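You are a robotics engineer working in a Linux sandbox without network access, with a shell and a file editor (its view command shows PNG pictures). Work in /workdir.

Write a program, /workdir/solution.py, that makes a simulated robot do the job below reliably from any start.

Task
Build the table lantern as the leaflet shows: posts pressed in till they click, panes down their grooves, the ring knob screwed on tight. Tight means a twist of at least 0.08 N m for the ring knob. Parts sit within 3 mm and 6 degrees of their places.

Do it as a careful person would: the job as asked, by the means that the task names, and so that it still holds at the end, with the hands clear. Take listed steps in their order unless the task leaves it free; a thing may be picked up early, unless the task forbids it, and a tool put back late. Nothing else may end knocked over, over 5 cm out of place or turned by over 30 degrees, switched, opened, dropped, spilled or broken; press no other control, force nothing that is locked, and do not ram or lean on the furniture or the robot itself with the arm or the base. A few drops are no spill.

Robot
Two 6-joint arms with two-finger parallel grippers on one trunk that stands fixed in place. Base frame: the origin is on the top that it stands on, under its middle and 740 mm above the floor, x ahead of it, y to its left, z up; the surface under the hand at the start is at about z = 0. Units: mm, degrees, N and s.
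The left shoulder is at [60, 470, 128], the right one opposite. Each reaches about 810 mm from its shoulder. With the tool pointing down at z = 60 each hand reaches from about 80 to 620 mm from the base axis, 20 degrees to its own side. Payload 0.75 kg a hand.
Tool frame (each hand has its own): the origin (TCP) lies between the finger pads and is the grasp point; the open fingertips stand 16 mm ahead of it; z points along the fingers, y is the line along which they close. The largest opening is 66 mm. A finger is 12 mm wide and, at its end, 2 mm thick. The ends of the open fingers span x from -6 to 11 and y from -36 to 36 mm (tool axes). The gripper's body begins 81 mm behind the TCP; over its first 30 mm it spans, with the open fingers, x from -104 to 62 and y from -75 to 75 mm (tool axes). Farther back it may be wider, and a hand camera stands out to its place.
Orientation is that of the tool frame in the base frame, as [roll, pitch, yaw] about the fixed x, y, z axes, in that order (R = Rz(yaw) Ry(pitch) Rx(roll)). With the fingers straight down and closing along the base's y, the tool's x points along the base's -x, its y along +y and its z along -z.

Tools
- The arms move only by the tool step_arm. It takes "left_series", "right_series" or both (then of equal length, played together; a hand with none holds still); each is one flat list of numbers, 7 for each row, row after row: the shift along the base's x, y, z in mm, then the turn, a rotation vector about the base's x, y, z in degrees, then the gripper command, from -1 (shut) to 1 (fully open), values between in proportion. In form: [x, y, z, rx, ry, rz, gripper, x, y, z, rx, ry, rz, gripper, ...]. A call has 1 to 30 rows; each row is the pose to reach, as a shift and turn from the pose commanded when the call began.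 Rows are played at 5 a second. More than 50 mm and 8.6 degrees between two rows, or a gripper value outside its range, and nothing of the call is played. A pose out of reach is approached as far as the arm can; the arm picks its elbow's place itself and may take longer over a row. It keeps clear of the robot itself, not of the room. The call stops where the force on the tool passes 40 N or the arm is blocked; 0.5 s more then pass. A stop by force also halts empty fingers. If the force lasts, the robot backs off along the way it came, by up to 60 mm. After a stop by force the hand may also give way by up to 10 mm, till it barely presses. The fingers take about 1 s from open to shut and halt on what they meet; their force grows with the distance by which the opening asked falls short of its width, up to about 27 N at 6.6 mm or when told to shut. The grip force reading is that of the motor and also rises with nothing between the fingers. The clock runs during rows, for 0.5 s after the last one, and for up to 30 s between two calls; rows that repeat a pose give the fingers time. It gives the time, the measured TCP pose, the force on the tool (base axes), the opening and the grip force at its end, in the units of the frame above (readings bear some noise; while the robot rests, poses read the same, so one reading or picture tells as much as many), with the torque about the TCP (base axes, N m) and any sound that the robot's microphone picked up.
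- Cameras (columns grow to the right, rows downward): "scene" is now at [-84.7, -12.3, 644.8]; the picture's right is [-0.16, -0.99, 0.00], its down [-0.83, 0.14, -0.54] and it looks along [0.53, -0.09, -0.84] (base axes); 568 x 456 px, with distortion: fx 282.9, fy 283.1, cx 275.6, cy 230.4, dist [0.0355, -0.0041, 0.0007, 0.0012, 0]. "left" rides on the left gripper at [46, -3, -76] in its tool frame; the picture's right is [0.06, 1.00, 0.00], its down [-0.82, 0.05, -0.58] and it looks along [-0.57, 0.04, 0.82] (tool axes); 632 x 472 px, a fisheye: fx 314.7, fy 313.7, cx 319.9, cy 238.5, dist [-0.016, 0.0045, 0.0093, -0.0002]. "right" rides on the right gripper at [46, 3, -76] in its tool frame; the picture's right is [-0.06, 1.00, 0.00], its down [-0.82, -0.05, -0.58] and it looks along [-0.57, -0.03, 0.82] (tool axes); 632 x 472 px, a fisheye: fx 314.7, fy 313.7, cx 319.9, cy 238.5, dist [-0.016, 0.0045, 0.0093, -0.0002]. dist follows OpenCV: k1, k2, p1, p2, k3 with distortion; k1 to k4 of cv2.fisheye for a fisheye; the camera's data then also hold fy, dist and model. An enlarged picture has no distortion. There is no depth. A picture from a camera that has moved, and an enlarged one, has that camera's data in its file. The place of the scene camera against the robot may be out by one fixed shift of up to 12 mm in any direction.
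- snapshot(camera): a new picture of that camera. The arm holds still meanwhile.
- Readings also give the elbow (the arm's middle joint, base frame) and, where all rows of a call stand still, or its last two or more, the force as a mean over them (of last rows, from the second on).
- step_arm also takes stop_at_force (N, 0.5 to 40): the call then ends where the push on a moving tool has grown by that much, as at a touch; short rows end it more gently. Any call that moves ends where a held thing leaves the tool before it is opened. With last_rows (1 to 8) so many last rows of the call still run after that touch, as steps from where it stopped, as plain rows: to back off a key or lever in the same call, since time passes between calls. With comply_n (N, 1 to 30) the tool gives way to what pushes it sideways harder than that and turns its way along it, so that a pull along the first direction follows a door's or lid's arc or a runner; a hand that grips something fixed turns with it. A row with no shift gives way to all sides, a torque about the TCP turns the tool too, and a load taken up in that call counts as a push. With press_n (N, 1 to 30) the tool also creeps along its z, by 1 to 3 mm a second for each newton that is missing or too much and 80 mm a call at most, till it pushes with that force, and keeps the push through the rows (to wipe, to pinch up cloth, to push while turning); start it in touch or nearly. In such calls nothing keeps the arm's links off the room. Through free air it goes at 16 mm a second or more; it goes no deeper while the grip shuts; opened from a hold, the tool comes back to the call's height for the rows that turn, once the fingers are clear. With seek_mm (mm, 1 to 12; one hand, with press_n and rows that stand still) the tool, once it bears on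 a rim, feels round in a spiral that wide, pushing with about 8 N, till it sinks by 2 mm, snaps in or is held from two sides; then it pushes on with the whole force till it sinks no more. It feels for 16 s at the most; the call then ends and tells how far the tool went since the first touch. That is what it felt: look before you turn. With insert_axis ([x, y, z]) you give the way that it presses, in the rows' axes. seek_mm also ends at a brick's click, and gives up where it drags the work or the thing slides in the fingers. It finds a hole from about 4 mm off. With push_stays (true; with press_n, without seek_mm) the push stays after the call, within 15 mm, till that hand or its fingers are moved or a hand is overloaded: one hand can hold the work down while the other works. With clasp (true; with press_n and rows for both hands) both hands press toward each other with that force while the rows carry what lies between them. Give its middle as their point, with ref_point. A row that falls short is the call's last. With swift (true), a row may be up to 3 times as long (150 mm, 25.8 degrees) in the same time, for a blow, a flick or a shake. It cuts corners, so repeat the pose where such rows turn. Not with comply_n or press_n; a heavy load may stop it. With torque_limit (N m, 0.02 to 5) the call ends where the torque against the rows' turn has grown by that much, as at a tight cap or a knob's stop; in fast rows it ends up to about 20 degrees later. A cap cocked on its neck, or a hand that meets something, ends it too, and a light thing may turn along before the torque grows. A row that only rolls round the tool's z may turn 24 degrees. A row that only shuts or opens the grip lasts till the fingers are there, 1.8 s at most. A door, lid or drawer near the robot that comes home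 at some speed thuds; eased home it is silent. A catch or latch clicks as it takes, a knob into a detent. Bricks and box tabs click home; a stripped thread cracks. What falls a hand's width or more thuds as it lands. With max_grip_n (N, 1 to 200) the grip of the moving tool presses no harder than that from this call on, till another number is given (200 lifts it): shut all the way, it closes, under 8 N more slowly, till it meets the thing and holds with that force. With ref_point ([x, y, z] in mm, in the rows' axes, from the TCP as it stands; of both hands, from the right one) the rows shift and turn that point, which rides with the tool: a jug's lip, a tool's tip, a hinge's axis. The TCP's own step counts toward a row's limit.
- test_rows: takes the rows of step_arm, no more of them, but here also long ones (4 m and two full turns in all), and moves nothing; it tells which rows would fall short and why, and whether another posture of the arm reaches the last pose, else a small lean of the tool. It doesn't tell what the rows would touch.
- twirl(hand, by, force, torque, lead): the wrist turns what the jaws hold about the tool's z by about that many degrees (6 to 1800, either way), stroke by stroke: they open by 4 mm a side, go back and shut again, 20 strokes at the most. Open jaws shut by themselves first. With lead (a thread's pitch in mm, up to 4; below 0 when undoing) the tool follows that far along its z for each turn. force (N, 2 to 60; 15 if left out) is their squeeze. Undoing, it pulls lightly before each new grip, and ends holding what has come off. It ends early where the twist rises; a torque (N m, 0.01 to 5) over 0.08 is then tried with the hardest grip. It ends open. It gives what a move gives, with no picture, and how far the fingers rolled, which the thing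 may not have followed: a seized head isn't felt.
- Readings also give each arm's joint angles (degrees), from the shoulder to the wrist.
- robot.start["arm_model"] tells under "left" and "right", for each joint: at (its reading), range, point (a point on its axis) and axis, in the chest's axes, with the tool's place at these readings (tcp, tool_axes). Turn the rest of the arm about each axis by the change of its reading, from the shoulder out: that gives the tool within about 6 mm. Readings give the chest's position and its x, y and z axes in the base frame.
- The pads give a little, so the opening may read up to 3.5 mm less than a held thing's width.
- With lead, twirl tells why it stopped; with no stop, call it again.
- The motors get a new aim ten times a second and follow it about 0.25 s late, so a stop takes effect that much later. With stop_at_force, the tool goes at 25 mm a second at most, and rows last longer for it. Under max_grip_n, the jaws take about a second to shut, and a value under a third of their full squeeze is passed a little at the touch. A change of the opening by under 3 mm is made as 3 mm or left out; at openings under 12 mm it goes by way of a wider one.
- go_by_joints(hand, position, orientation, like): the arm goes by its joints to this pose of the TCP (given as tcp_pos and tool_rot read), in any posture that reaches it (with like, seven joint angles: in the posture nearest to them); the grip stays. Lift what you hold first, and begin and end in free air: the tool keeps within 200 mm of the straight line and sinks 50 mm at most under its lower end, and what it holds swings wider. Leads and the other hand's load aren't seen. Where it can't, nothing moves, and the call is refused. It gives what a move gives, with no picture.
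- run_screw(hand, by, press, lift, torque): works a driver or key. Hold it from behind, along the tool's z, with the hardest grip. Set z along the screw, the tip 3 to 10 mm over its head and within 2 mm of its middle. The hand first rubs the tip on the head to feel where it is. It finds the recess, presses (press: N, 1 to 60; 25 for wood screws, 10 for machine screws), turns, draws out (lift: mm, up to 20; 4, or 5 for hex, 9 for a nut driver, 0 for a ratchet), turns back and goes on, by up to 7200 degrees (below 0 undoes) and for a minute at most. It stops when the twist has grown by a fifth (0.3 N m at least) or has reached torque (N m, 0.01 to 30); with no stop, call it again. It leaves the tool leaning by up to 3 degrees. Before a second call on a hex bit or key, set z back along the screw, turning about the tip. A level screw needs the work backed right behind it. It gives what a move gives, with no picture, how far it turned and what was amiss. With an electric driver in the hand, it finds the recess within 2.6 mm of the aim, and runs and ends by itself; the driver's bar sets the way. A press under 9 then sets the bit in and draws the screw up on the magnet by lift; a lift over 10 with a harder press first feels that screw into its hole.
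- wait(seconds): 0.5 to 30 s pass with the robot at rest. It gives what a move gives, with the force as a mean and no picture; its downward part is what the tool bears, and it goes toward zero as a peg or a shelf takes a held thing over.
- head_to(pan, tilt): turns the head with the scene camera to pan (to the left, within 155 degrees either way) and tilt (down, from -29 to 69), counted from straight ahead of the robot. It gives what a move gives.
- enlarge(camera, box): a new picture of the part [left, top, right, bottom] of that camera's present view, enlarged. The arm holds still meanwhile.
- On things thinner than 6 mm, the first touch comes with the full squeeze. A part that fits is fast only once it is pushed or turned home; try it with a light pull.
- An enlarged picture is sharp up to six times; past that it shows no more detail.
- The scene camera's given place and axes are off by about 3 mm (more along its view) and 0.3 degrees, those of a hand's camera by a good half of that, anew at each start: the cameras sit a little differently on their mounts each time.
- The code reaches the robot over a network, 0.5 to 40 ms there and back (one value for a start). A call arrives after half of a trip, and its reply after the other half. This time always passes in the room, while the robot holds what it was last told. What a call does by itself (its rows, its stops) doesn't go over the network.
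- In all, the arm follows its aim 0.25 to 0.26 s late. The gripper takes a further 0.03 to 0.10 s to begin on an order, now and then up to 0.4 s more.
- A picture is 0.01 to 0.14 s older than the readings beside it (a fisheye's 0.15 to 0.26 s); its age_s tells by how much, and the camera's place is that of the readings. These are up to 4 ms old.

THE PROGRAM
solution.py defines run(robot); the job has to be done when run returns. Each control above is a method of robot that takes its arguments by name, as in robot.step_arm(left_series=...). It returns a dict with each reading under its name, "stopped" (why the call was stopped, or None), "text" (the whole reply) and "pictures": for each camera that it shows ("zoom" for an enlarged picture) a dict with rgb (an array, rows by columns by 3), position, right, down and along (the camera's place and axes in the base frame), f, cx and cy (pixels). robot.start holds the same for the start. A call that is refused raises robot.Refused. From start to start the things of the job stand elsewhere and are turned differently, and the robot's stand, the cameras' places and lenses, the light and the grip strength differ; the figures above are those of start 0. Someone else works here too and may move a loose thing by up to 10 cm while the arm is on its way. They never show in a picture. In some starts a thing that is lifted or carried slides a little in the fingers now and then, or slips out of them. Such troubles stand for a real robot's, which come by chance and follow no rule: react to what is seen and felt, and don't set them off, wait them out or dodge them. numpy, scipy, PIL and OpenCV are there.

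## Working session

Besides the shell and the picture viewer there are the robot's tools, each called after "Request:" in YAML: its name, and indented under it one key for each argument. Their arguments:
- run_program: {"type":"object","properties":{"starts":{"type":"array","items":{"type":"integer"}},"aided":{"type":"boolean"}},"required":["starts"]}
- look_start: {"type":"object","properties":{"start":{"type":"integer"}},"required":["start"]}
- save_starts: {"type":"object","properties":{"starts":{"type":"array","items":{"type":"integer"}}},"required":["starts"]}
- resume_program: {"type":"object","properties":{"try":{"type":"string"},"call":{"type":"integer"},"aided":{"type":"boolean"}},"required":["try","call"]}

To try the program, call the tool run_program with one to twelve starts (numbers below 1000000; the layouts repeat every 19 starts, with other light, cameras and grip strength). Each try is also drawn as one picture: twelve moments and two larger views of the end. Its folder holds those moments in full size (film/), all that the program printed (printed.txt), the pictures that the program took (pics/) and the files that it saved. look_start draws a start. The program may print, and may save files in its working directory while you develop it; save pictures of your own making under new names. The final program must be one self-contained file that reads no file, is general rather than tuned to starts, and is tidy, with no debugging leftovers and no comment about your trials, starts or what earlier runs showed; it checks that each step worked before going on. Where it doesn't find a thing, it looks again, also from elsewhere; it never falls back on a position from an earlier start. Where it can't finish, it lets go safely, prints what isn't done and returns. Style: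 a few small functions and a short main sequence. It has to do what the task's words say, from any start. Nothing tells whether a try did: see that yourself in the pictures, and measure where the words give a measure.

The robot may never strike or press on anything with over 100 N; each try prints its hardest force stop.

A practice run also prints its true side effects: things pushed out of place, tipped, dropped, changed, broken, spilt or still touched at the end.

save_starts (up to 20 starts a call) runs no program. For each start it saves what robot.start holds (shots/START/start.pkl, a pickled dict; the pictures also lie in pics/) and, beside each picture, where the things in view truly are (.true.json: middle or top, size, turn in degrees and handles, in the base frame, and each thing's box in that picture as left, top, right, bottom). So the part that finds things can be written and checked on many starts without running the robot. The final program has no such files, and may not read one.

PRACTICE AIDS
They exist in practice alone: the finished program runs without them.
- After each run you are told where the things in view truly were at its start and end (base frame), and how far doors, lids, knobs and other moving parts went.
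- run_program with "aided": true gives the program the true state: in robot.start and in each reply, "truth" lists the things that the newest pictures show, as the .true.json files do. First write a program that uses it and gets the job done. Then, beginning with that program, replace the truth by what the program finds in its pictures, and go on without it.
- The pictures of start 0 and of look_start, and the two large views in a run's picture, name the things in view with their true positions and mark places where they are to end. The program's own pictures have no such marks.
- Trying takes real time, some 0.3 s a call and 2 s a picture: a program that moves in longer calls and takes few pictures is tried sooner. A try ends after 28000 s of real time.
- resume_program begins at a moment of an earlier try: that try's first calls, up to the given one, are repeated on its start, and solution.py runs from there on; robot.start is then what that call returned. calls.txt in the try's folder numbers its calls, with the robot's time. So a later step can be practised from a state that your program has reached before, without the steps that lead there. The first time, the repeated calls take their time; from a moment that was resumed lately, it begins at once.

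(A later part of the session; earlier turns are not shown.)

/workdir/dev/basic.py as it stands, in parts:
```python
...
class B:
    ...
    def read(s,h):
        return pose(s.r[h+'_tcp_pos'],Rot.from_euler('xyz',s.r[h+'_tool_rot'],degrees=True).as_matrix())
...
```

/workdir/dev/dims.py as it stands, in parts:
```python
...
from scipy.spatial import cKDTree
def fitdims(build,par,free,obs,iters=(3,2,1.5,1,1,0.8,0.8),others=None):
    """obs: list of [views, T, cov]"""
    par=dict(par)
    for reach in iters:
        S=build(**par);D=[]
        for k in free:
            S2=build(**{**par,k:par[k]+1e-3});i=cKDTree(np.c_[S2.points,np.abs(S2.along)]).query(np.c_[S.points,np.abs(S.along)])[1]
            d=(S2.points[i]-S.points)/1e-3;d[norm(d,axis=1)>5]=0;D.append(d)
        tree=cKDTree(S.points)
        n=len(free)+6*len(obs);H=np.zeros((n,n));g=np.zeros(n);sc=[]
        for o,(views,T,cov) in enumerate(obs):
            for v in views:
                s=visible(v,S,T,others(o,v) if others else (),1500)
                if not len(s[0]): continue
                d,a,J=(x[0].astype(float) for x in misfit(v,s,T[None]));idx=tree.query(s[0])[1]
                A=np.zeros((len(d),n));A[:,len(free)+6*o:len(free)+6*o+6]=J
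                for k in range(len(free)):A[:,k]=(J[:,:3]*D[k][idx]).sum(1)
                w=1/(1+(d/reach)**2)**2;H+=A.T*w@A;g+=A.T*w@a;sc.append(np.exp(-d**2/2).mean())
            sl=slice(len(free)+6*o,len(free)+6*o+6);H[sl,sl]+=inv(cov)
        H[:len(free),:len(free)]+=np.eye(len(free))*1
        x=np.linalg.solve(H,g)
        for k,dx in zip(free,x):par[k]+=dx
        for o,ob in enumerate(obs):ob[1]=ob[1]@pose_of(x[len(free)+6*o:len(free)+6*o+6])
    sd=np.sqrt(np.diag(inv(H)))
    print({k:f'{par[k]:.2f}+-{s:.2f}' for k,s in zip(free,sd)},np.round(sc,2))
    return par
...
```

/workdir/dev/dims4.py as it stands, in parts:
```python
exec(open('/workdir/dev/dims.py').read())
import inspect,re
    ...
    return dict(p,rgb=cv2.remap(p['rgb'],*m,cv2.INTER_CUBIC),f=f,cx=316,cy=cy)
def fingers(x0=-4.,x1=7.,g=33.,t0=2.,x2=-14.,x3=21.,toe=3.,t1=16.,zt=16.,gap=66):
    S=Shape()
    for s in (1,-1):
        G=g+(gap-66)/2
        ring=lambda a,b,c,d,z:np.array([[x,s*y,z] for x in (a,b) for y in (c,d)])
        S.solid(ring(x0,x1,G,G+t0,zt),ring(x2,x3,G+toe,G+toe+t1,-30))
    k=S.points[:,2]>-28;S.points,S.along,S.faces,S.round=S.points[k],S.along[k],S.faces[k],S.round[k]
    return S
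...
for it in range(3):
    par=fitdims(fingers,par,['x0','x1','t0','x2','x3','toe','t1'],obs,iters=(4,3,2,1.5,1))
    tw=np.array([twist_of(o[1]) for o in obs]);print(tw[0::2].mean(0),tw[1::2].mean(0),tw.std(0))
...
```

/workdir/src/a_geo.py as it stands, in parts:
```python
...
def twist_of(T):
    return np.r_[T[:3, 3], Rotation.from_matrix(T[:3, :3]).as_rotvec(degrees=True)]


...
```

View /tmp/m.png

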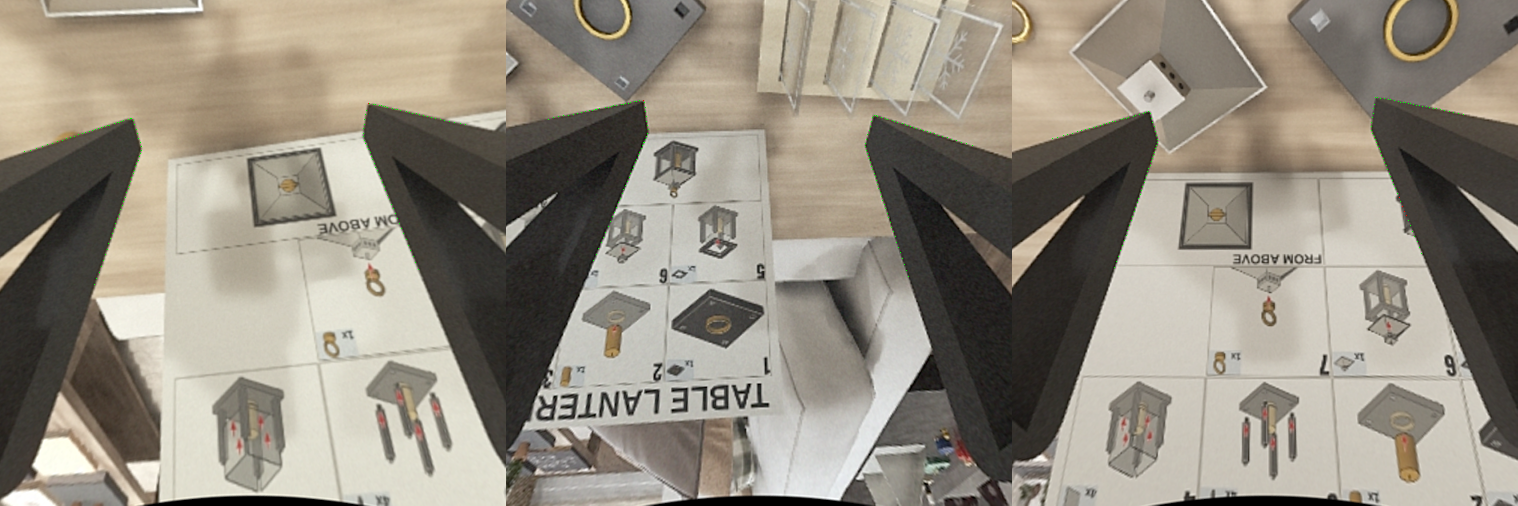

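```bash
cd /workdir; python3 - <<'E'
s=open('dev/dims.py').read()
s=s.replace("H[sl,sl]+=inv(cov)","H[sl,sl]+=inv(cov)*(30 if pull else 1);g[sl]-=30*inv(cov)@twist_of(T) if pull else 0").replace("others=None):\n    \"\"\"obs","others=None,pull=False):\n    \"\"\"obs").replace("np.round(sc,2))","np.round(sc,2) if len(sc)<10 else np.mean(sc))")
open('dev/dims.py','w').write(s)
s=open('dev/dims4.py').read()
s=s.replace("x0=-4.,x1=7.,g=33.,t0=2.,x2=-14.,x3=21.,toe=3.,t1=16.","x0=-1.5,x1=8.5,g=33.,t0=1.5,x2=-12.,x3=20.,toe=2.,t1=12.").replace("iters=(4,3,2,1.5,1))","iters=(10,6,4,3,2,1.5,1),pull=True)").replace("['x0','x1','t0','x2','x3','toe','t1']","['x0','x1','x2','x3','t1']+(['toe','t0','zt'] if it else [])")
open('dev/dims4.py','w').write(s)
E
python3 dev/dims4.py | cut -c1-230
```

```text
[ 46.32  -2.6  -76.4  -28.06 -26.44  83.62] [0.79 0.56 0.14 0.06 0.06 0.05] [ 46.33   2.92 -75.52 -26.86 -28.54  90.19]
{'x0': '-1.25+-0.06', 'x1': '8.51+-0.05', 'x2': '-12.94+-0.05', 'x3': '18.63+-0.05', 't1': '15.76+-0.05'} 0.8709570251765915
[ 0.01 -0.53 -0.58 -0.01 -0.01  0.03] [-0.02  0.01  0.3   0.03  0.01 -0.04] [1.4  1.33 1.35 0.03 0.03 0.06]
{'x0': '-1.27+-0.06', 'x1': '8.58+-0.05', 'x2': '-16.09+-0.35', 'x3': '17.79+-0.10', 't1': '17.16+-0.16', 'toe': '3.65+-0.18', 't0': '1.37+-0.07', 'zt': '15.72+-0.06'} 0.8803860043314636
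[ 0.02 -0.49 -0.47 -0.   -0.01  0.03] [-0.02 -0.05  0.46  0.03  0.01 -0.04] [1.42 1.34 1.42 0.03 0.03 0.06]
{'x0': '-1.27+-0.06', 'x1': '8.58+-0.05', 'x2': '-16.09+-0.35', 'x3': '17.79+-0.10', 't1': '17.16+-0.16', 'toe': '3.65+-0.18', 't0': '1.37+-0.07', 'zt': '15.72+-0.06'} 0.8806143434379426
[ 0.02 -0.49 -0.47 -0.   -0.01  0.03] [-0.02 -0.05  0.46  0.03  0.01 -0.04] [1.42 1.34 1.42 0.03 0.03 0.06]
```

View /tmp/m.png

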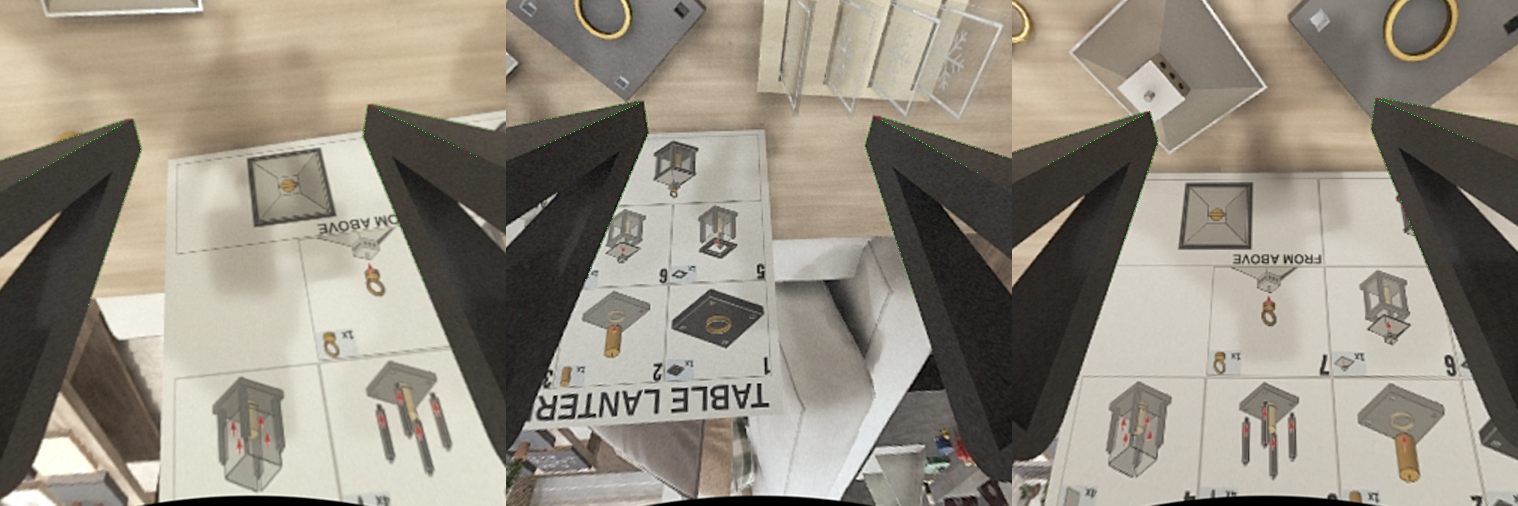

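```bash
cd /workdir; ls; ls src dev runs; cat src/a_geo.py src/b_shapes.py src/b2_parts.py
```

```text
dev
mont.py
pics
runs
shots
solution.py
src
start0
dev:
__pycache__
basic.py
dims.py
dims2.py
dims3.py
dims4.py

runs:
002_start0
003_start0
004_start0
005_start0
006_start1
007_start1
008_start4

src:
a_geo.py
b2_parts.py
b_shapes.py
c_vision.py
d_kin.py
import itertools

import cv2
import numpy as np
from scipy.spatial import ConvexHull
from scipy.spatial.transform import Rotation

inv, norm = np.linalg.inv, np.linalg.norm


# ---------------------------------------------------------------- poses (4 x 4, mm and degrees)

def shift(x=0.0, y=0.0, z=0.0):
    T = np.eye(4)
    T[:3, 3] = x, y, z
    return T


def turn(x=0.0, y=0.0, z=0.0):
    T = np.eye(4)
    T[:3, :3] = Rotation.from_rotvec([x, y, z], degrees=True).as_matrix()
    return T


def pose_of(twist):
    return shift(*twist[:3]) @ turn(*twist[3:])


def twist_of(T):
    return np.r_[T[:3, 3], Rotation.from_matrix(T[:3, :3]).as_rotvec(degrees=True)]


def apply(T, points):
    return np.asarray(points, float) @ T[:3, :3].T + T[:3, 3]


def yaw_of(T):
    return np.degrees(np.arctan2(T[1, 0], T[0, 0]))


def carry(T):
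    """The 6 x 6 matrix that turns a small twist in frame T into one in T's parent frame."""
    A = np.kron(np.eye(2), T[:3, :3])
    A[:3, 3:] = np.radians(np.cross(T[:3, 3], T[:3, :3].T).T)
    return A


def spread(mm, degrees):
    """Covariance of a twist with these standard deviations."""
    return np.diag(np.r_[np.broadcast_to(mm, 3), np.broadcast_to(degrees, 3)] ** 2.0)


# ---------------------------------------------------------------- shapes of the parts

class Shape:
    """Convex solids, which hide what is behind them, and points along the edges that pictures show."""

    def __init__(self):
        self.solids = []
        self.points, self.along = np.zeros((0, 3)), np.zeros((0, 3))
        self.faces, self.round = np.zeros((0, 2, 3)), np.zeros(0, bool)

    def edge(self, a, b, faces=np.zeros((2, 3)), is_round=False):
        n = int(np.ceil(norm(b - a) / 1.5))
        self.points = np.vstack([self.points, a + np.outer((np.arange(n) + 0.5) / n, b - a)])
        self.along = np.vstack([self.along, np.tile((b - a) / norm(b - a), (n, 1))])
        self.faces = np.concatenate([self.faces, np.tile(faces, (n, 1, 1))])
        self.round = np.r_[self.round, [is_round] * n]

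    def outline(self, corners):
        for a, b in zip(corners, np.roll(corners, 1, 0)):
            self.edge(a, b)
        return self

    def solid(self, *rings, edges=True):
        hull = ConvexHull(np.vstack(rings))
        self.solids.append(np.unique(hull.equations.round(6), axis=0))
        for i, neighbours in enumerate(hull.neighbors if edges else ()):
            for j in neighbours[neighbours > i]:
                faces = hull.equations[[i, j], :3]
                if faces[0] @ faces[1] < 0.99999:
                    ends = hull.points[np.intersect1d(hull.simplices[i], hull.simplices[j])]
                    self.edge(*ends, faces, faces[0] @ faces[1] > 0.9)
        return self

    def add(self, other, T=np.eye(4)):
        self.solids += [planes @ inv(T) for planes in other.solids]
        self.points = np.vstack([self.points, apply(T, other.points)])
        self.along = np.vstack([self.along, other.along @ T[:3, :3].T])
        self.faces = np.concatenate([self.faces, other.faces @ T[:3, :3].T])
        self.round = np.r_[self.round, other.round]
        return self

    def hides(self, eye, points):
        hidden = np.zeros(len(points), bool)
        for planes in self.solids:
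            rate = (points - eye) @ planes[:, :3].T
            cross = -(planes[:, :3] @ eye + planes[:, 3] + 0.08) / np.where(rate == 0, 1e-12, rate)
            hidden |= np.where(rate < 0, cross, 0).max(1) < np.where(rate >= 0, cross, 1).min(1).clip(max=1)
        return hidden


def square(half, z, x=0.0, y=0.0):
    """Corners of a level square, or of a rectangle if half is a pair."""
    return np.c_[np.array([[1, 1], [-1, 1], [-1, -1], [1, -1]]) * half + [x, y], [z] * 4].astype(float)


def circle(radius, z, sides=48):
    a = np.arange(sides) * 2 * np.pi / sides
    return np.c_[radius * np.cos(a), radius * np.sin(a), [z] * sides]


def base_shape():
    S = Shape().solid(square(66, 4.5), square(66, 23), square(65, 24))
    S.solids = []
    S.solid(square(66, 4.5), square(66, 22.4), edges=False).solid(circle(24, 24), circle(24, 34)).outline(circle(20.6, 34))
    for x, y, _ in square(50, 0):
        S.outline(square(5.77, 24, x, y)).outline(square(4.77, 22.9, x, y))
    return S
```

```bash
cd /workdir; cat src/c_vision.py src/d_kin.py
```

```text
# ---------------------------------------------------------------- fitting shapes to pictures

BINS = 12


class View:
    """An undistorted picture, its camera's pose and, by direction, the edge nearest to each pixel."""

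    def __init__(self, picture, pose):
        self.pose, self.rgb = pose, picture['rgb']
        self.f, self.centre = picture['f'], np.array([picture['cx'], picture['cy']])
        self.size = np.array(self.rgb.shape[1::-1])
        place, angle = find_edges(self.rgb)
        self.edges = np.vstack([place, [[1e4, 1e4]]]).astype(np.float32)
        self.nearest = np.full((BINS, *self.rgb.shape[:2]), -1, np.int32)
        pixel = np.clip(np.rint(place).astype(int), 0, self.size - 1)
        for b in range(BINS):
            chosen = np.flatnonzero(np.abs((angle - b * 180 / BINS + 90) % 180 - 90) < 17)
            if len(chosen):
                index = np.full(self.rgb.shape[:2], -1, np.int32)
                index[pixel[chosen, 1], pixel[chosen, 0]] = chosen
                _, label = cv2.distanceTransformWithLabels((index < 0).astype(np.uint8), cv2.DIST_L2, 5,
                                                           labelType=cv2.DIST_LABEL_PIXEL)
                self.nearest[b] = index[index >= 0][label - 1]

    def pixels(self, in_camera):
        return self.f * in_camera[..., :2] / np.maximum(in_camera[..., 2:], 1.0) + self.centre

    def project(self, points):
        return self.pixels(apply(inv(self.pose), points))

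    def inside(self, pixels, margin=4):
        return ((pixels > margin) & (pixels < self.size - 1 - margin)).all(-1)

    def to_edge(self, pixels, normals):
        """The way from each pixel to the nearest edge that runs across its normal."""
        b = np.rint(np.arctan2(normals[..., 1], normals[..., 0]) * (BINS / np.pi)).astype(int) % BINS
        at = np.clip(pixels + 0.5, 0, self.size - 1).astype(int)
        return self.edges[self.nearest[b, at[..., 1], at[..., 0]]] - pixels


def find_edges(rgb):
    """Sub-pixel places of a picture's colour edges and the directions of their normals."""
    smooth = cv2.GaussianBlur(np.log(rgb.astype(np.float32) + 25), (0, 0), 1.0)
    gx, gy = (cv2.Scharr(smooth, -1, *d, scale=1 / 32) for d in ((1, 0), (0, 1)))
    xx, xy, yy = ((a * b).mean(2) for a, b in ((gx, gx), (gx, gy), (gy, gy)))
    strength = np.sqrt((xx + yy + np.hypot(xx - yy, 2 * xy)) / 2)
    xx, xy, yy = (cv2.GaussianBlur(m, (0, 0), 1.2) for m in (xx, xy, yy))
    angle = np.arctan2(2 * xy, xx - yy) / 2
    u, v = np.meshgrid(*(np.arange(n, dtype=np.float32) for n in rgb.shape[1::-1]))
    nu, nv = np.cos(angle), np.sin(angle)
    before, after = (cv2.remap(strength, u + s * nu, v + s * nv, cv2.INTER_LINEAR,
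                               borderMode=cv2.BORDER_REPLICATE) for s in (-1, 1))
    clear = np.hypot(xx - yy, 2 * xy) > 0.7 * (xx + yy)
    on = (strength > before) & (strength >= after) & clear & (strength > max(0.012, 3 * np.median(strength)))
    step = (after - before)[on] / (2 * (2 * strength - before - after)[on])
    return np.c_[u[on] + step * nu[on], v[on] + step * nv[on]], np.degrees(angle[on])


def visible(view, shape, T, others=(), most=500):
    """Edge points and their directions, in the shape's frame, that the view shows of it at pose T."""
    eye = (inv(T) @ view.pose)[:3, 3]
    sight = shape.points - eye
    facing = np.einsum('nij,nj->ni', shape.faces, sight) < 0
    keep = ~shape.round | (facing[:, 0] != facing[:, 1])
    keep &= norm(np.cross(shape.along, sight), axis=1) > 0.1 * norm(sight, axis=1)
    keep &= view.inside(view.project(apply(T, shape.points))) & (apply(inv(view.pose) @ T, shape.points)[:, 2] > 20)
    index = np.flatnonzero(keep)
    for other, place in ((shape, T), *others):
        into = inv(place) @ T
        index = index[~other.hides(apply(into, eye), apply(into, shape.points[index]))]
    cell = (view.project(apply(T, shape.points[index])) // 4).astype(int)
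    index = index[np.sort(np.unique(cell @ [1, 4096], return_index=True)[1])]
    index = index[np.linspace(0, len(index) - 1, min(most, len(index))).astype(int)]
    return shape.points[index], shape.along[index]


def misfit(view, samples, poses, slopes=True):
    """For each pose and edge point: the distance to the picture's edge, its part along the normal,
    and how that part changes with a twist of the shape."""
    points, along = (s.astype(np.float32) for s in samples)
    M = (inv(view.pose) @ poses).astype(np.float32)
    back = M[:, :3, :3].transpose(0, 2, 1)
    p, d = points @ back + M[:, None, :3, 3], along @ back
    depth = np.maximum(p[..., 2:], 1.0)
    ray = p[..., :2] / depth
    normal = (d[..., :2] - ray * d[..., 2:])[..., ::-1] * np.float32([-1, 1])
    normal /= np.hypot(normal[..., :1], normal[..., 1:]) + 1e-9
    way = view.to_edge(view.f * ray + view.centre.astype(np.float32), normal)
    across = (way * normal).sum(-1)
    distance = np.maximum(np.abs(across), np.hypot(way[..., 0], way[..., 1]) - 1.5)
    if not slopes:
        return distance
    pull = (np.concatenate([normal, -(normal * ray).sum(-1, keepdims=True)], -1) * (view.f / depth)) @ M[:, :3, :3]
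    return distance, across, np.concatenate([pull, np.radians(np.cross(points, pull))], -1)


def poses_of(T, twists):
    P = np.tile(np.eye(4), (len(twists), 1, 1))
    P[:, :3, :3] = Rotation.from_rotvec(twists[:, 3:], degrees=True).as_matrix()
    P[:, :3, 3] = twists[:, :3]
    return T @ P


def descend(views, samples, T, prior, twists, reaches):
    """Draws each of the twists of T to the edges within ever shorter reach (pixels)."""
    for reach in reaches:
        parts = [misfit(v, s, poses_of(T, twists)) for v, s in zip(views, samples)]
        distance, across, slope = (np.concatenate(x, 1).astype(float) for x in zip(*parts))
        weight = 1 / (1 + (distance / reach) ** 2) ** 2
        pull = (slope * weight[..., None]).transpose(0, 2, 1) / (reach ** 2 * max(1, distance.shape[1] / 150))
        sureness = pull @ slope
        twists = twists + np.linalg.solve(sureness + prior, pull @ across[..., None] - prior @ twists[..., None])[..., 0]
    return twists, np.exp(-(distance / reach) ** 2 / 2).mean(1), sureness


class Fit:
    """A shape's pose, the share of its edges that were found there, and the pose's inverse covariance."""

    def __init__(self, pose, score=0.0, sureness=np.zeros((6, 6))):
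        self.pose, self.score, self.sureness = pose, score, sureness


def fit(views, shape, T, cov, others=(), tries=2500):
    """Finds the shape's pose near T; cov is the covariance of T's error as a twist in the shape's frame."""
    def sample(pose, most):
        return [visible(v, shape, pose, others, most) for v in views]

    samples = sample(T, 200)
    if sum(len(s[0]) for s in samples) < 15:
        return Fit(T)
    prior = inv(cov)
    slope = np.concatenate([misfit(v, s, T[None])[2][0] for v, s in zip(views, samples)])
    blur = np.sqrt(np.mean((slope @ cov * slope).sum(1)))
    reach = np.clip(blur / 4, 2, 14)
    twists = np.random.default_rng(0).multivariate_normal(np.zeros(6), cov, tries, method='cholesky')
    distance = np.hstack([misfit(v, (s[0][::2], s[1][::2]), poses_of(T, twists), False) for v, s in zip(views, samples)])
    twists = np.vstack([np.zeros(6), twists[np.argsort(-np.exp(-(distance / reach) ** 2 / 2).mean(1))[:60]]])
    twists, score, _ = descend(views, samples, T, prior, twists, np.geomspace(1.5 * reach, 1.5, 9))
    for count in (40, 20):
        best = twists[np.argmax(score - 0.004 * (twists @ prior * twists).sum(1))]
        samples = sample(T @ pose_of(best), 500)
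        if sum(len(s[0]) for s in samples) < 15:
            return Fit(T)
        sureness = descend(views, samples, T, prior, best[None], [4.0])[2][0]
        twists = np.random.default_rng(1).multivariate_normal(best, inv(sureness / 30 + prior), count, method='cholesky')
        twists, score, sureness = descend(views, samples, T, prior, np.vstack([best, twists]), [3, 2, 1.5, 1, 1, 1])
    i = np.argmax(score - 0.004 * (twists @ prior * twists).sum(1))
    return Fit(T @ pose_of(twists[i]), score[i], sureness[i])


# ---------------------------------------------------------------- kinematics

def spins(axis, degrees):
    """Turns about the y (1) or z (2) axis by each of the angles."""
    c, s = np.cos(np.radians(degrees)), np.sin(np.radians(degrees))
    i, j = (axis + 1) % 3, (axis + 2) % 3
    T = np.tile(np.eye(4), (*np.shape(degrees), 1, 1))
    T[..., i, i], T[..., j, j], T[..., j, i], T[..., i, j] = c, c, s, -s
    return T


class Linkage:
    """One arm's joints: waist, shoulder, elbow, forearm roll, wrist pitch and wrist roll."""
    AXES = 2, 1, 1, 2, 1, 2
    USED = [0, 1, 3, 4, 5, 6]

    def __init__(self, model, chest):
        shoulder, elbow, wrist = np.array(model['point'])[[1, 3, 5]]
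        mirror = model['axis'][0][2]
        self.signs = np.array([mirror, 1, 1, mirror, 1, mirror])
        self.shoulder = shoulder + chest
        self.upper, self.fore, self.hand = norm(elbow - shoulder), norm(wrist - elbow), norm(model['tcp'] - wrist)
        ahead = (elbow - shoulder) @ np.cross(model['axis'][1], [0, 0, 1])
        self.crank = np.degrees(np.arctan2(ahead, (elbow - shoulder)[2])) - model['at'][1]
        self.low, self.high = np.array(model['range'])[self.USED].T
        self.links = [shift(*self.shoulder), np.eye(4), shift(*(turn(y=self.crank) @ shift(z=self.upper))[:3, 3]),
                      shift(z=self.fore), np.eye(4), np.eye(4)]

    def frames(self, q):
        """The frame after each joint, and the tool's, for one set of angles or many."""
        T, frames = np.eye(4), []
        for link, axis, angle in zip(self.links, self.AXES, np.moveaxis(q, -1, 0)):
            T = T @ link @ spins(axis, angle)
            frames.append(T)
        return frames + [T @ shift(z=self.hand)]

    def tool(self, q):
        return self.frames(q)[-1]

    def angles(self, T):
        """The angles for one tool pose or many; nan where the arm is too short."""
        x, y, z = np.moveaxis(T[..., :3, 3] - self.hand * T[..., :3, 2] - self.shoulder, -1, 0)
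        cosine = (x * x + y * y + z * z - self.upper ** 2 - self.fore ** 2) / (2 * self.upper * self.fore)
        bend = np.arccos(np.where(np.abs(cosine) < 1, cosine, np.nan))
        lean = np.arctan2(np.hypot(x, y), z) - np.arctan2(self.fore * np.sin(bend), self.upper + self.fore * cosine)
        waist, lean, bend = np.degrees([np.arctan2(y, x), lean, bend])
        W = spins(1, -lean - bend) @ spins(2, -waist) @ T
        wrist = np.degrees([np.arctan2(W[..., 1, 2], W[..., 0, 2]), np.arccos(W[..., 2, 2].clip(-1, 1)),
                            np.arctan2(W[..., 2, 1], -W[..., 2, 0])])
        return np.stack([waist, lean - self.crank, bend + self.crank, *wrist], -1)

    def slopes(self, q):
        """The tool's twist, in its own frame, for one degree of each joint."""
        *frames, tool = self.frames(q)
        return np.array([carry(inv(tool) @ F)[:, 3 + axis] for F, axis in zip(frames, self.AXES)]).T
```

```bash
cd /workdir; cat dev/basic.py dev/dims.py; cat dev/dims2.py dev/dims3.py dev/dims4.py
```

```text
import numpy as np, pickle, time, os
from scipy.spatial.transform import Rotation as Rot
def pose(p=(0,0,0),R=np.eye(3)):
    T=np.eye(4);T[:3,:3]=R;T[:3,3]=p;return T
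def rot(v): return Rot.from_rotvec(v,degrees=True).as_matrix()
def down(yaw,tilt=0):
    return rot([0,0,yaw])@np.diag([-1.,1,-1])@rot([0,tilt,0])
class B:
    def __init__(s,robot):
        s.robot=robot;s.r=robot.start;s.g={'left':1,'right':1}
        s.cmd={h:s.read(h) for h in s.g}
        s.log=[]
    def read(s,h):
        return pose(s.r[h+'_tcp_pos'],Rot.from_euler('xyz',s.r[h+'_tool_rot'],degrees=True).as_matrix())
    def go(s,h,T,g=None,speed=30,hold=0,**k):
        if g is not None: s.g[h]=g
        C=s.cmd[h]
        d=T[:3,3]-C[:3,3];rv=Rot.from_matrix(T[:3,:3]@C[:3,:3].T).as_rotvec(degrees=True)
        n=int(max(1,np.ceil(np.linalg.norm(d)/speed),np.ceil(np.linalg.norm(rv)/8)))
        rows=[]
        for i in range(1,n+1+hold):
            f=min(1,i/n);rows+=list(d*f)+list(rv*f)+[s.g[h]]
        s.r=s.robot.step_arm(**{h+'_series':[float(x) for x in rows]},**k)
        s.cmd[h]=T.copy()
        if s.r['stopped']: print('STOP',s.r['stopped']); s.cmd[h]=s.read(h)
        return s.r
    def zoom(s,h,P,half,tag=''):
        c=s.robot.start['pictures'][h]
        Rc=np.array([c['right'],c['down'],c['along']]).T;Tc=pose(c['position'],Rc)
        if h!='scene':
            T0=pose(s.robot.start[h+'_tcp_pos'],Rot.from_euler('xyz',s.robot.start[h+'_tool_rot'],degrees=True).as_matrix())
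            Tc=s.read(h)@np.linalg.inv(T0)@Tc
        q=(np.linalg.inv(Tc)@np.r_[P,1])[:3]
        r=np.hypot(q[0],q[1]);th=np.arctan2(r,q[2]) if h!='scene' else r/q[2]
        u=c['cx']+c['f']*th*q[0]/r;v=c['cy']+c['f']*th*q[1]/r
        w=half/np.linalg.norm(q)*c['f']
        H,W=c['rgb'].shape[:2]
        box=[int(max(0,u-w)),int(max(0,v-w)),int(min(W,u+w)),int(min(H,v+w))]
        z=s.robot.enlarge(camera=h,box=box)['pictures']['zoom']
        s.log.append(dict(tag=tag,h=h,box=box,pic=z,r={k:v for k,v in s.r.items() if k not in('pictures','text')},cmd=s.cmd.get(h)))
        return z
    def save(s):
        pickle.dump(s.log,open('log.pkl','wb'))
for f in ('a_geo','d_kin'): exec(open(f'/workdir/src/{f}.py').read())
np.set_printoptions(precision=2,suppress=True,linewidth=170)
def _goq(b,h,q,g=None,hold=3,**k):
    if g is not None: b.g[h]=g
    K=b.K[h];q0=K.angles(b.cmd[h]);n=int(np.ceil(max(np.abs(q-q0).max()/4,np.abs(q-q0).sum()/8,np.abs(q-q0)[:3].sum()/4.5)+1e-6))
    for c in range(0,n+hold,28):
        rows=[];C=b.cmd[h]
        for i in range(c+1,min(n+hold,c+28)+1):
            T=K.tool(q0+(q-q0)*min(1,i/n))
            rows+=list(T[:3,3]-C[:3,3])+list(twist_of(T@inv(C))[3:])+[b.g[h]]
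        b.r=b.robot.step_arm(**{h+'_series':[float(x) for x in rows]},**k);b.cmd[h]=T
        if b.r['stopped'] or 'short' in b.r['text']: print('!!',b.r['stopped'],[l for l in b.r['text'].split('\n') if 'short' in l])
B.goq=_goq
def mk(robot):
    b=B(robot);b.K={h:Linkage(robot.start['arm_model'][h],np.array([0,0,128.])) for h in b.g};return b
def goT(b,h,T,**k):
    q=b.K[h].angles(T)
    if np.isnan(q).any() or (q<b.K[h].low).any() or (q>b.K[h].high-1).any(): print('unreachable',q);return False
    b.goq(h,q,**k);return True
import sys,pickle; sys.path.insert(0,'/workdir/dev')
for f in ('a_geo','b_shapes','c_vision'): exec(open(f'/workdir/src/{f}.py').read())
np.set_printoptions(precision=2,suppress=True,linewidth=170)
def campose(p):
    T=np.eye(4);T[:3,:3]=Rotation.from_matrix(np.array([p['right'],p['down'],p['along']]).T).as_matrix();T[:3,3]=p['position'];return T
def draw(view,shape,T,others=(),sc=1.0,col=(0,255,0),im=None):
    if im is None: im=cv2.resize(((view.rgb/255.)**0.75*255).astype(np.uint8)[:,:,::-1],None,fx=sc,fy=sc,interpolation=cv2.INTER_CUBIC).copy()
    s=visible(view,shape,T,others,3000)
    if len(s[0]):
        d=misfit(view,s,T[None],False)[0]
        for p,e in zip(view.project(apply(T,s[0])),d):
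            cv2.circle(im,tuple(np.rint((p+.5)*sc-.5).astype(int)),0 if sc<1.3 else 1,col if e<1.5 else (0,0,255),-1)
    return im
def tile(ims,cols,out):
    h=max(i.shape[0] for i in ims);w=max(i.shape[1] for i in ims);T=[]
    for i in ims:
        t=np.zeros((h,w,3),np.uint8);t[:i.shape[0],:i.shape[1]]=i;T.append(t)
    while len(T)%cols:T.append(T[0]*0)
    cv2.imwrite(out,np.vstack([np.hstack(T[i:i+cols]) for i in range(0,len(T),cols)]))
def backproj(view,px,z):
    d=view.pose[:3,:3]@np.r_[(np.array(px)-view.centre)/view.f,1];o=view.pose[:3,3]
    return o+d*(z-o[2])/d[2]
from scipy.spatial import cKDTree
def fitdims(build,par,free,obs,iters=(3,2,1.5,1,1,0.8,0.8),others=None,pull=False):
    """obs: list of [views, T, cov]"""
    par=dict(par)
    for reach in iters:
        S=build(**par);D=[]
        for k in free:
            S2=build(**{**par,k:par[k]+1e-3});i=cKDTree(np.c_[S2.points,np.abs(S2.along)]).query(np.c_[S.points,np.abs(S.along)])[1]
            d=(S2.points[i]-S.points)/1e-3;d[norm(d,axis=1)>5]=0;D.append(d)
        tree=cKDTree(S.points)
        n=len(free)+6*len(obs);H=np.zeros((n,n));g=np.zeros(n);sc=[]
        for o,(views,T,cov) in enumerate(obs):
            for v in views:
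                s=visible(v,S,T,others(o,v) if others else (),1500)
                if not len(s[0]): continue
                d,a,J=(x[0].astype(float) for x in misfit(v,s,T[None]));idx=tree.query(s[0])[1]
                A=np.zeros((len(d),n));A[:,len(free)+6*o:len(free)+6*o+6]=J
                for k in range(len(free)):A[:,k]=(J[:,:3]*D[k][idx]).sum(1)
                w=1/(1+(d/reach)**2)**2;H+=A.T*w@A;g+=A.T*w@a;sc.append(np.exp(-d**2/2).mean())
            sl=slice(len(free)+6*o,len(free)+6*o+6);H[sl,sl]+=inv(cov)*(30 if pull else 1);g[sl]-=30*inv(cov)@twist_of(T) if pull else 0
        H[:len(free),:len(free)]+=np.eye(len(free))*1
        x=np.linalg.solve(H,g)
        for k,dx in zip(free,x):par[k]+=dx
        for o,ob in enumerate(obs):ob[1]=ob[1]@pose_of(x[len(free)+6*o:len(free)+6*o+6])
    sd=np.sqrt(np.diag(inv(H)))
    print({k:f'{par[k]:.2f}+-{s:.2f}' for k,s in zip(free,sd)},np.round(sc,2) if len(sc)<10 else np.mean(sc))
    return par
for f in ('b2_parts','d_kin'): exec(open(f'/workdir/src/{f}.py').read())
def readpose(r,h):
    R=shift(*r[h+'_tcp_pos']);R[:3,:3]=Rotation.from_euler('xyz',r[h+'_tool_rot'],degrees=True).as_matrix();return R
def linkage(h): return Linkage(pickle.load(open('/workdir/shots/0/start.pkl','rb'))['arm_model'][h],np.array([0,0,128.]))
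exec(open('/workdir/dev/dims.py').read())
L7=pickle.load(open('/workdir/runs/007_start1/log.pkl','rb'));L5=pickle.load(open('/workdir/runs/005_start0/log.pkl','rb'))
def V(l): return View(l['pic'],campose(l['pic']))
def ob(ls,S,T,cov=None,cam=spread(6,2)):
    vs=[V(l) for l in ls];A=carry(inv(T)@vs[0].pose)
    f=fit(vs,S,T,A@cam@A.T+(spread(1,1) if cov is None else cov),tries=6000);print(ls[0]['tag'],ls[0]['h'],round(f.score,2),twist_of(inv(T)@f.pose));return [vs,f.pose,spread(10,10)]
def frame(h=61,i=39,t=12,s=50,o=4.75):
    S=Shape()
    for a in (0,90,180,270): S.add(Shape().solid(square([h,(h-i)/2],0,0,(h+i)/2),square([h,(h-i)/2],t,0,(h+i)/2),edges=False),turn(z=a))
    for z in (0,t): S.outline(square(h,z)).outline(square(i,z))
    for k in (h,i):
        for a,b in zip(square(k,0),square(k,t)): S.edge(a,b)
    for x,y,_ in square(s,0): S.outline(square(o,t,x,y))
    return S
def roof(h=58,z0=6,z1=9,p=56,z2=45,c=17,z3=65,r=3,top=75,c2=17):
    return Shape().solid(square(h,z0),square(h,z1)).solid(square(p,z1),square(c2,z2)).solid(square(c,z2),square(c,z3)).solid(circle(r,z3,24),circle(r,top-.7,24))
def candle(r=20,h=70): return Shape().solid(circle(r,0),circle(r,h))
def knob(r=11.5,h=10,r2=6,h2=15,R=15,t=3,c=28,b=4.2):
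    S=Shape().solid(circle(r,0),circle(r,h),circle(r2,h2)).outline(circle(b,0,24))
    tube=circle(t,0,16)+[R,0,0];ring=lambda a:apply(shift(z=c)@turn(x=90)@turn(z=a)@turn(x=90),tube)
    for a in range(0,360,15):
        A,B=ring(a),ring(a+15);P=Shape().solid(A,B);mid=B.mean(0)-A.mean(0)
        k=P.round|(np.abs(P.along@mid)>0.9*norm(mid));k&=np.abs(P.along@mid)>0.9*norm(mid)
        P.points,P.along,P.faces,P.round=P.points[k],P.along[k],P.faces[k],P.round[k]|True
        S.add(P)
    return S
ims=[]
tag=lambda L,t:[l for l in L if l['tag']==t]
import inspect
D=lambda f:{k:v.default for k,v in inspect.signature(f).parameters.items()}
def do(build,obs,free,show):
    par=fitdims(build,D(build),free,obs,iters=(6,4,4,3,3,2,1.5,1,1,0.8,0.8))
    for o in show: ims.append(draw(obs[o][0][-1],build(**par),obs[o][1],sc=0.75))
    return par
if __name__=='__main__':
    T=shift(245,-374)@turn(z=4);obs=[ob([l],frame(),T) for l in tag(L7,'frame')]+[ob([l],frame(),shift(317,-221)@turn(z=-82)) for l in tag(L5,'frame')[1:]]
    do(frame,obs,['i','t','s','o'],[1])
    T=shift(253,-183)@turn(z=-93);r=tag(L7,'roof');obs=[ob(x,roof(),T) for x in (r[:1],r[1:2],r[3:])];obs[1][0].append(V(r[2]));obs+=[ob([l],roof(),shift(259,-427)@turn(z=37)) for l in tag(L5,'roof')[1:]]
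    do(roof,obs,['z0','z1','p','z2','c','z3','r','c2'],[0,1,2]);print([o[1][2,3] for o in obs])
    obs=[ob([l],candle(),shift(422,-267)) for l in tag(L7,'candle')]
    do(candle,obs,['h'],[0])
    kp=lambda x,y,yaw:shift(x,y,8)@turn(z=yaw)@turn(x=105)@shift(z=-23)
    obs=[ob([l],knob(),kp(462,-111,93)) for l in tag(L5,'knob')]+[ob([l],knob(),kp(107,-148,148)) for l in tag(L7,'knob')]
    do(knob,obs,['h','r2','h2','R','t','c','b','r'],[1,2,6])
    tile(ims,4,'/tmp/m.png')
s=open('/workdir/dev/dims2.py').read();exec(s[:s.index("if __name__")])
kp=lambda x,y,yaw:shift(x,y,8)@turn(z=yaw)@turn(x=105)@shift(z=-23)
def knob2(h=9,r2=6,h2=14.5,R=14,t=3,c=29,b=4.4): return knob(12,h,r2,h2,R,t,c,b)
obs=[ob([l],knob2(),kp(462,-111,93),spread(1,3)) for l in tag(L5,'knob')]+[ob([l],knob2(),kp(107,-148,148),spread(1,3)) for l in tag(L7,'knob')]
do(knob2,obs,['h','r2','h2','R','t','c','b'],[2]);print([np.degrees(np.arccos(o[1][2,2])) for o in obs])
def post(L=116,g=2.2,f=8,gt=4,k=4,ch=3,kt=2.2,top=124):
    S=Shape()
    for a in (0,90,180,270):
        sq=lambda lo,z:square((8-lo)/2,z,(8+lo)/2,(8+lo)/2)
        S.add(Shape().solid(sq(g,0),sq(g,L-f),sq(gt,L)),turn(z=a))
    return S.solid(square(k,-13),square(k,top-ch),square(kt,top))
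def postboard(a=100,b=35,t=21,ch=0.7): return Shape().solid(square([a,b],0),square([a,b],t-ch),square([a-ch,b-ch],t))
def rack(L=116,g=2.2,f=8,gt=4,k=4,ch=3,kt=2.2,top=124,t=21,sp=50,a=100,b=35,bc=0.7):
    S=postboard(a,b,t,bc);P=post(L,g,f,gt,k,ch,kt,top)
    for i in range(4):S.add(P,shift((i-1.5)*sp,0,t))
    return S
T1=shift(136,302)@turn(z=-113);T0=shift(234,238)@turn(z=-111)
p7=tag(L7,'post');obs=[ob([l],rack(),T1) for l in p7]+[ob([l],rack(),T0) for l in tag(L5,'post')+tag(L5,'posttop')[:1]]
do(rack,obs,['L','g','f','gt','k','ch','kt','top','a','b','bc'],[0,1,2,4])
def pane(w=45.5,h=114,a=4,lw=2.5,ta=4,py=0):
    S=Shape().solid(square([w,1.5],0),square([w,1.5],h));S.solids=[]
    for i,j in ((a,ta),(a+lw,ta+lw)): S.outline(np.array([[w-i,py,j],[w-i,py,h-j],[i-w,py,h-j],[i-w,py,j]]))
    return S
def prack(w=45.5,h=114,a=4,lw=2.5,ta=4,py=0,t=25,A=100,B=60,bc=0.7,sl=47,sw=2.5,lean=0.):
    S=postboard(A,B,t,bc);P=pane(w,h,a,lw,ta,py)
    for i in range(4):
        S.add(P,shift((i-1.5)*50,0,t)@turn(y=lean)@turn(z=90)@shift(z=-18));S.outline(square([sw,sl],t,(i-1.5)*50))
    return S
T1=shift(310,255)@turn(z=-97);T0=shift(422,222)@turn(z=-92)
obs=[ob([l],prack(lean=-2),T1) for l in tag(L7,'pane')]+[ob([l],prack(lean=-2),T0) for l in tag(L5,'pane')]
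prack.__defaults__=prack.__defaults__[:-1]+(-2.,)
do(prack,obs,['w','h','a','lw','ta','py','bc','sl','sw','lean'],[0,2,3])
tile(ims,4,'/tmp/m.png')
exec(open('/workdir/dev/dims.py').read())
import inspect,re
def undist(p,f=420,cy=330):
    K=np.array([[p['f'],0,p['cx']],[0,p['fy'],p['cy']],[0,0,1]]);N=np.array([[f,0,316],[0,f,cy],[0,0,1.]])
    m=cv2.fisheye.initUndistortRectifyMap(K,np.array(p['dist']),np.eye(3),N,(632,632),cv2.CV_32FC1)
    return dict(p,rgb=cv2.remap(p['rgb'],*m,cv2.INTER_CUBIC),f=f,cx=316,cy=cy)
def fingers(x0=-1.5,x1=8.5,g=33.,t0=1.5,x2=-12.,x3=20.,toe=2.,t1=12.,zt=16.,gap=66):
    S=Shape()
    for s in (1,-1):
        G=g+(gap-66)/2
        ring=lambda a,b,c,d,z:np.array([[x,s*y,z] for x in (a,b) for y in (c,d)])
        S.solid(ring(x0,x1,G,G+t0,zt),ring(x2,x3,G+toe,G+toe+t1,-30))
    k=S.points[:,2]>-28;S.points,S.along,S.faces,S.round=S.points[k],S.along[k],S.faces[k],S.round[k]
    return S
obs=[];M=[]
for s in range(19):
    st=pickle.load(open(f'/workdir/shots/{s}/start.pkl','rb'))
    for h in ('left','right'):
        p=undist(st['pictures'][h],cy=230);m=inv(readpose(st,h))@campose(p);v=View(p,m);M.append(twist_of(m))
        A=carry(m);cov=A@spread(1.7,0.2)@A.T
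        obs.append([[v],fit([v],fingers(),np.eye(4),cov,tries=500).pose,cov])
print(np.array(M)[0::2].mean(0),np.array(M)[0::2].std(0),np.array(M)[1::2].mean(0))
par={k:v.default for k,v in inspect.signature(fingers).parameters.items()}
for it in range(3):
    par=fitdims(fingers,par,['x0','x1','x2','x3','t1']+(['toe','t0','zt'] if it else []),obs,iters=(10,6,4,3,2,1.5,1),pull=True)
    tw=np.array([twist_of(o[1]) for o in obs]);print(tw[0::2].mean(0),tw[1::2].mean(0),tw.std(0))
    for o in obs:o[1]=fit(o[0],fingers(**par),np.eye(4),o[2],tries=500).pose
tile([draw(o[0][0],fingers(**par),o[1],sc=.8) for o in obs[3:6]],3,'/tmp/m.png')
```

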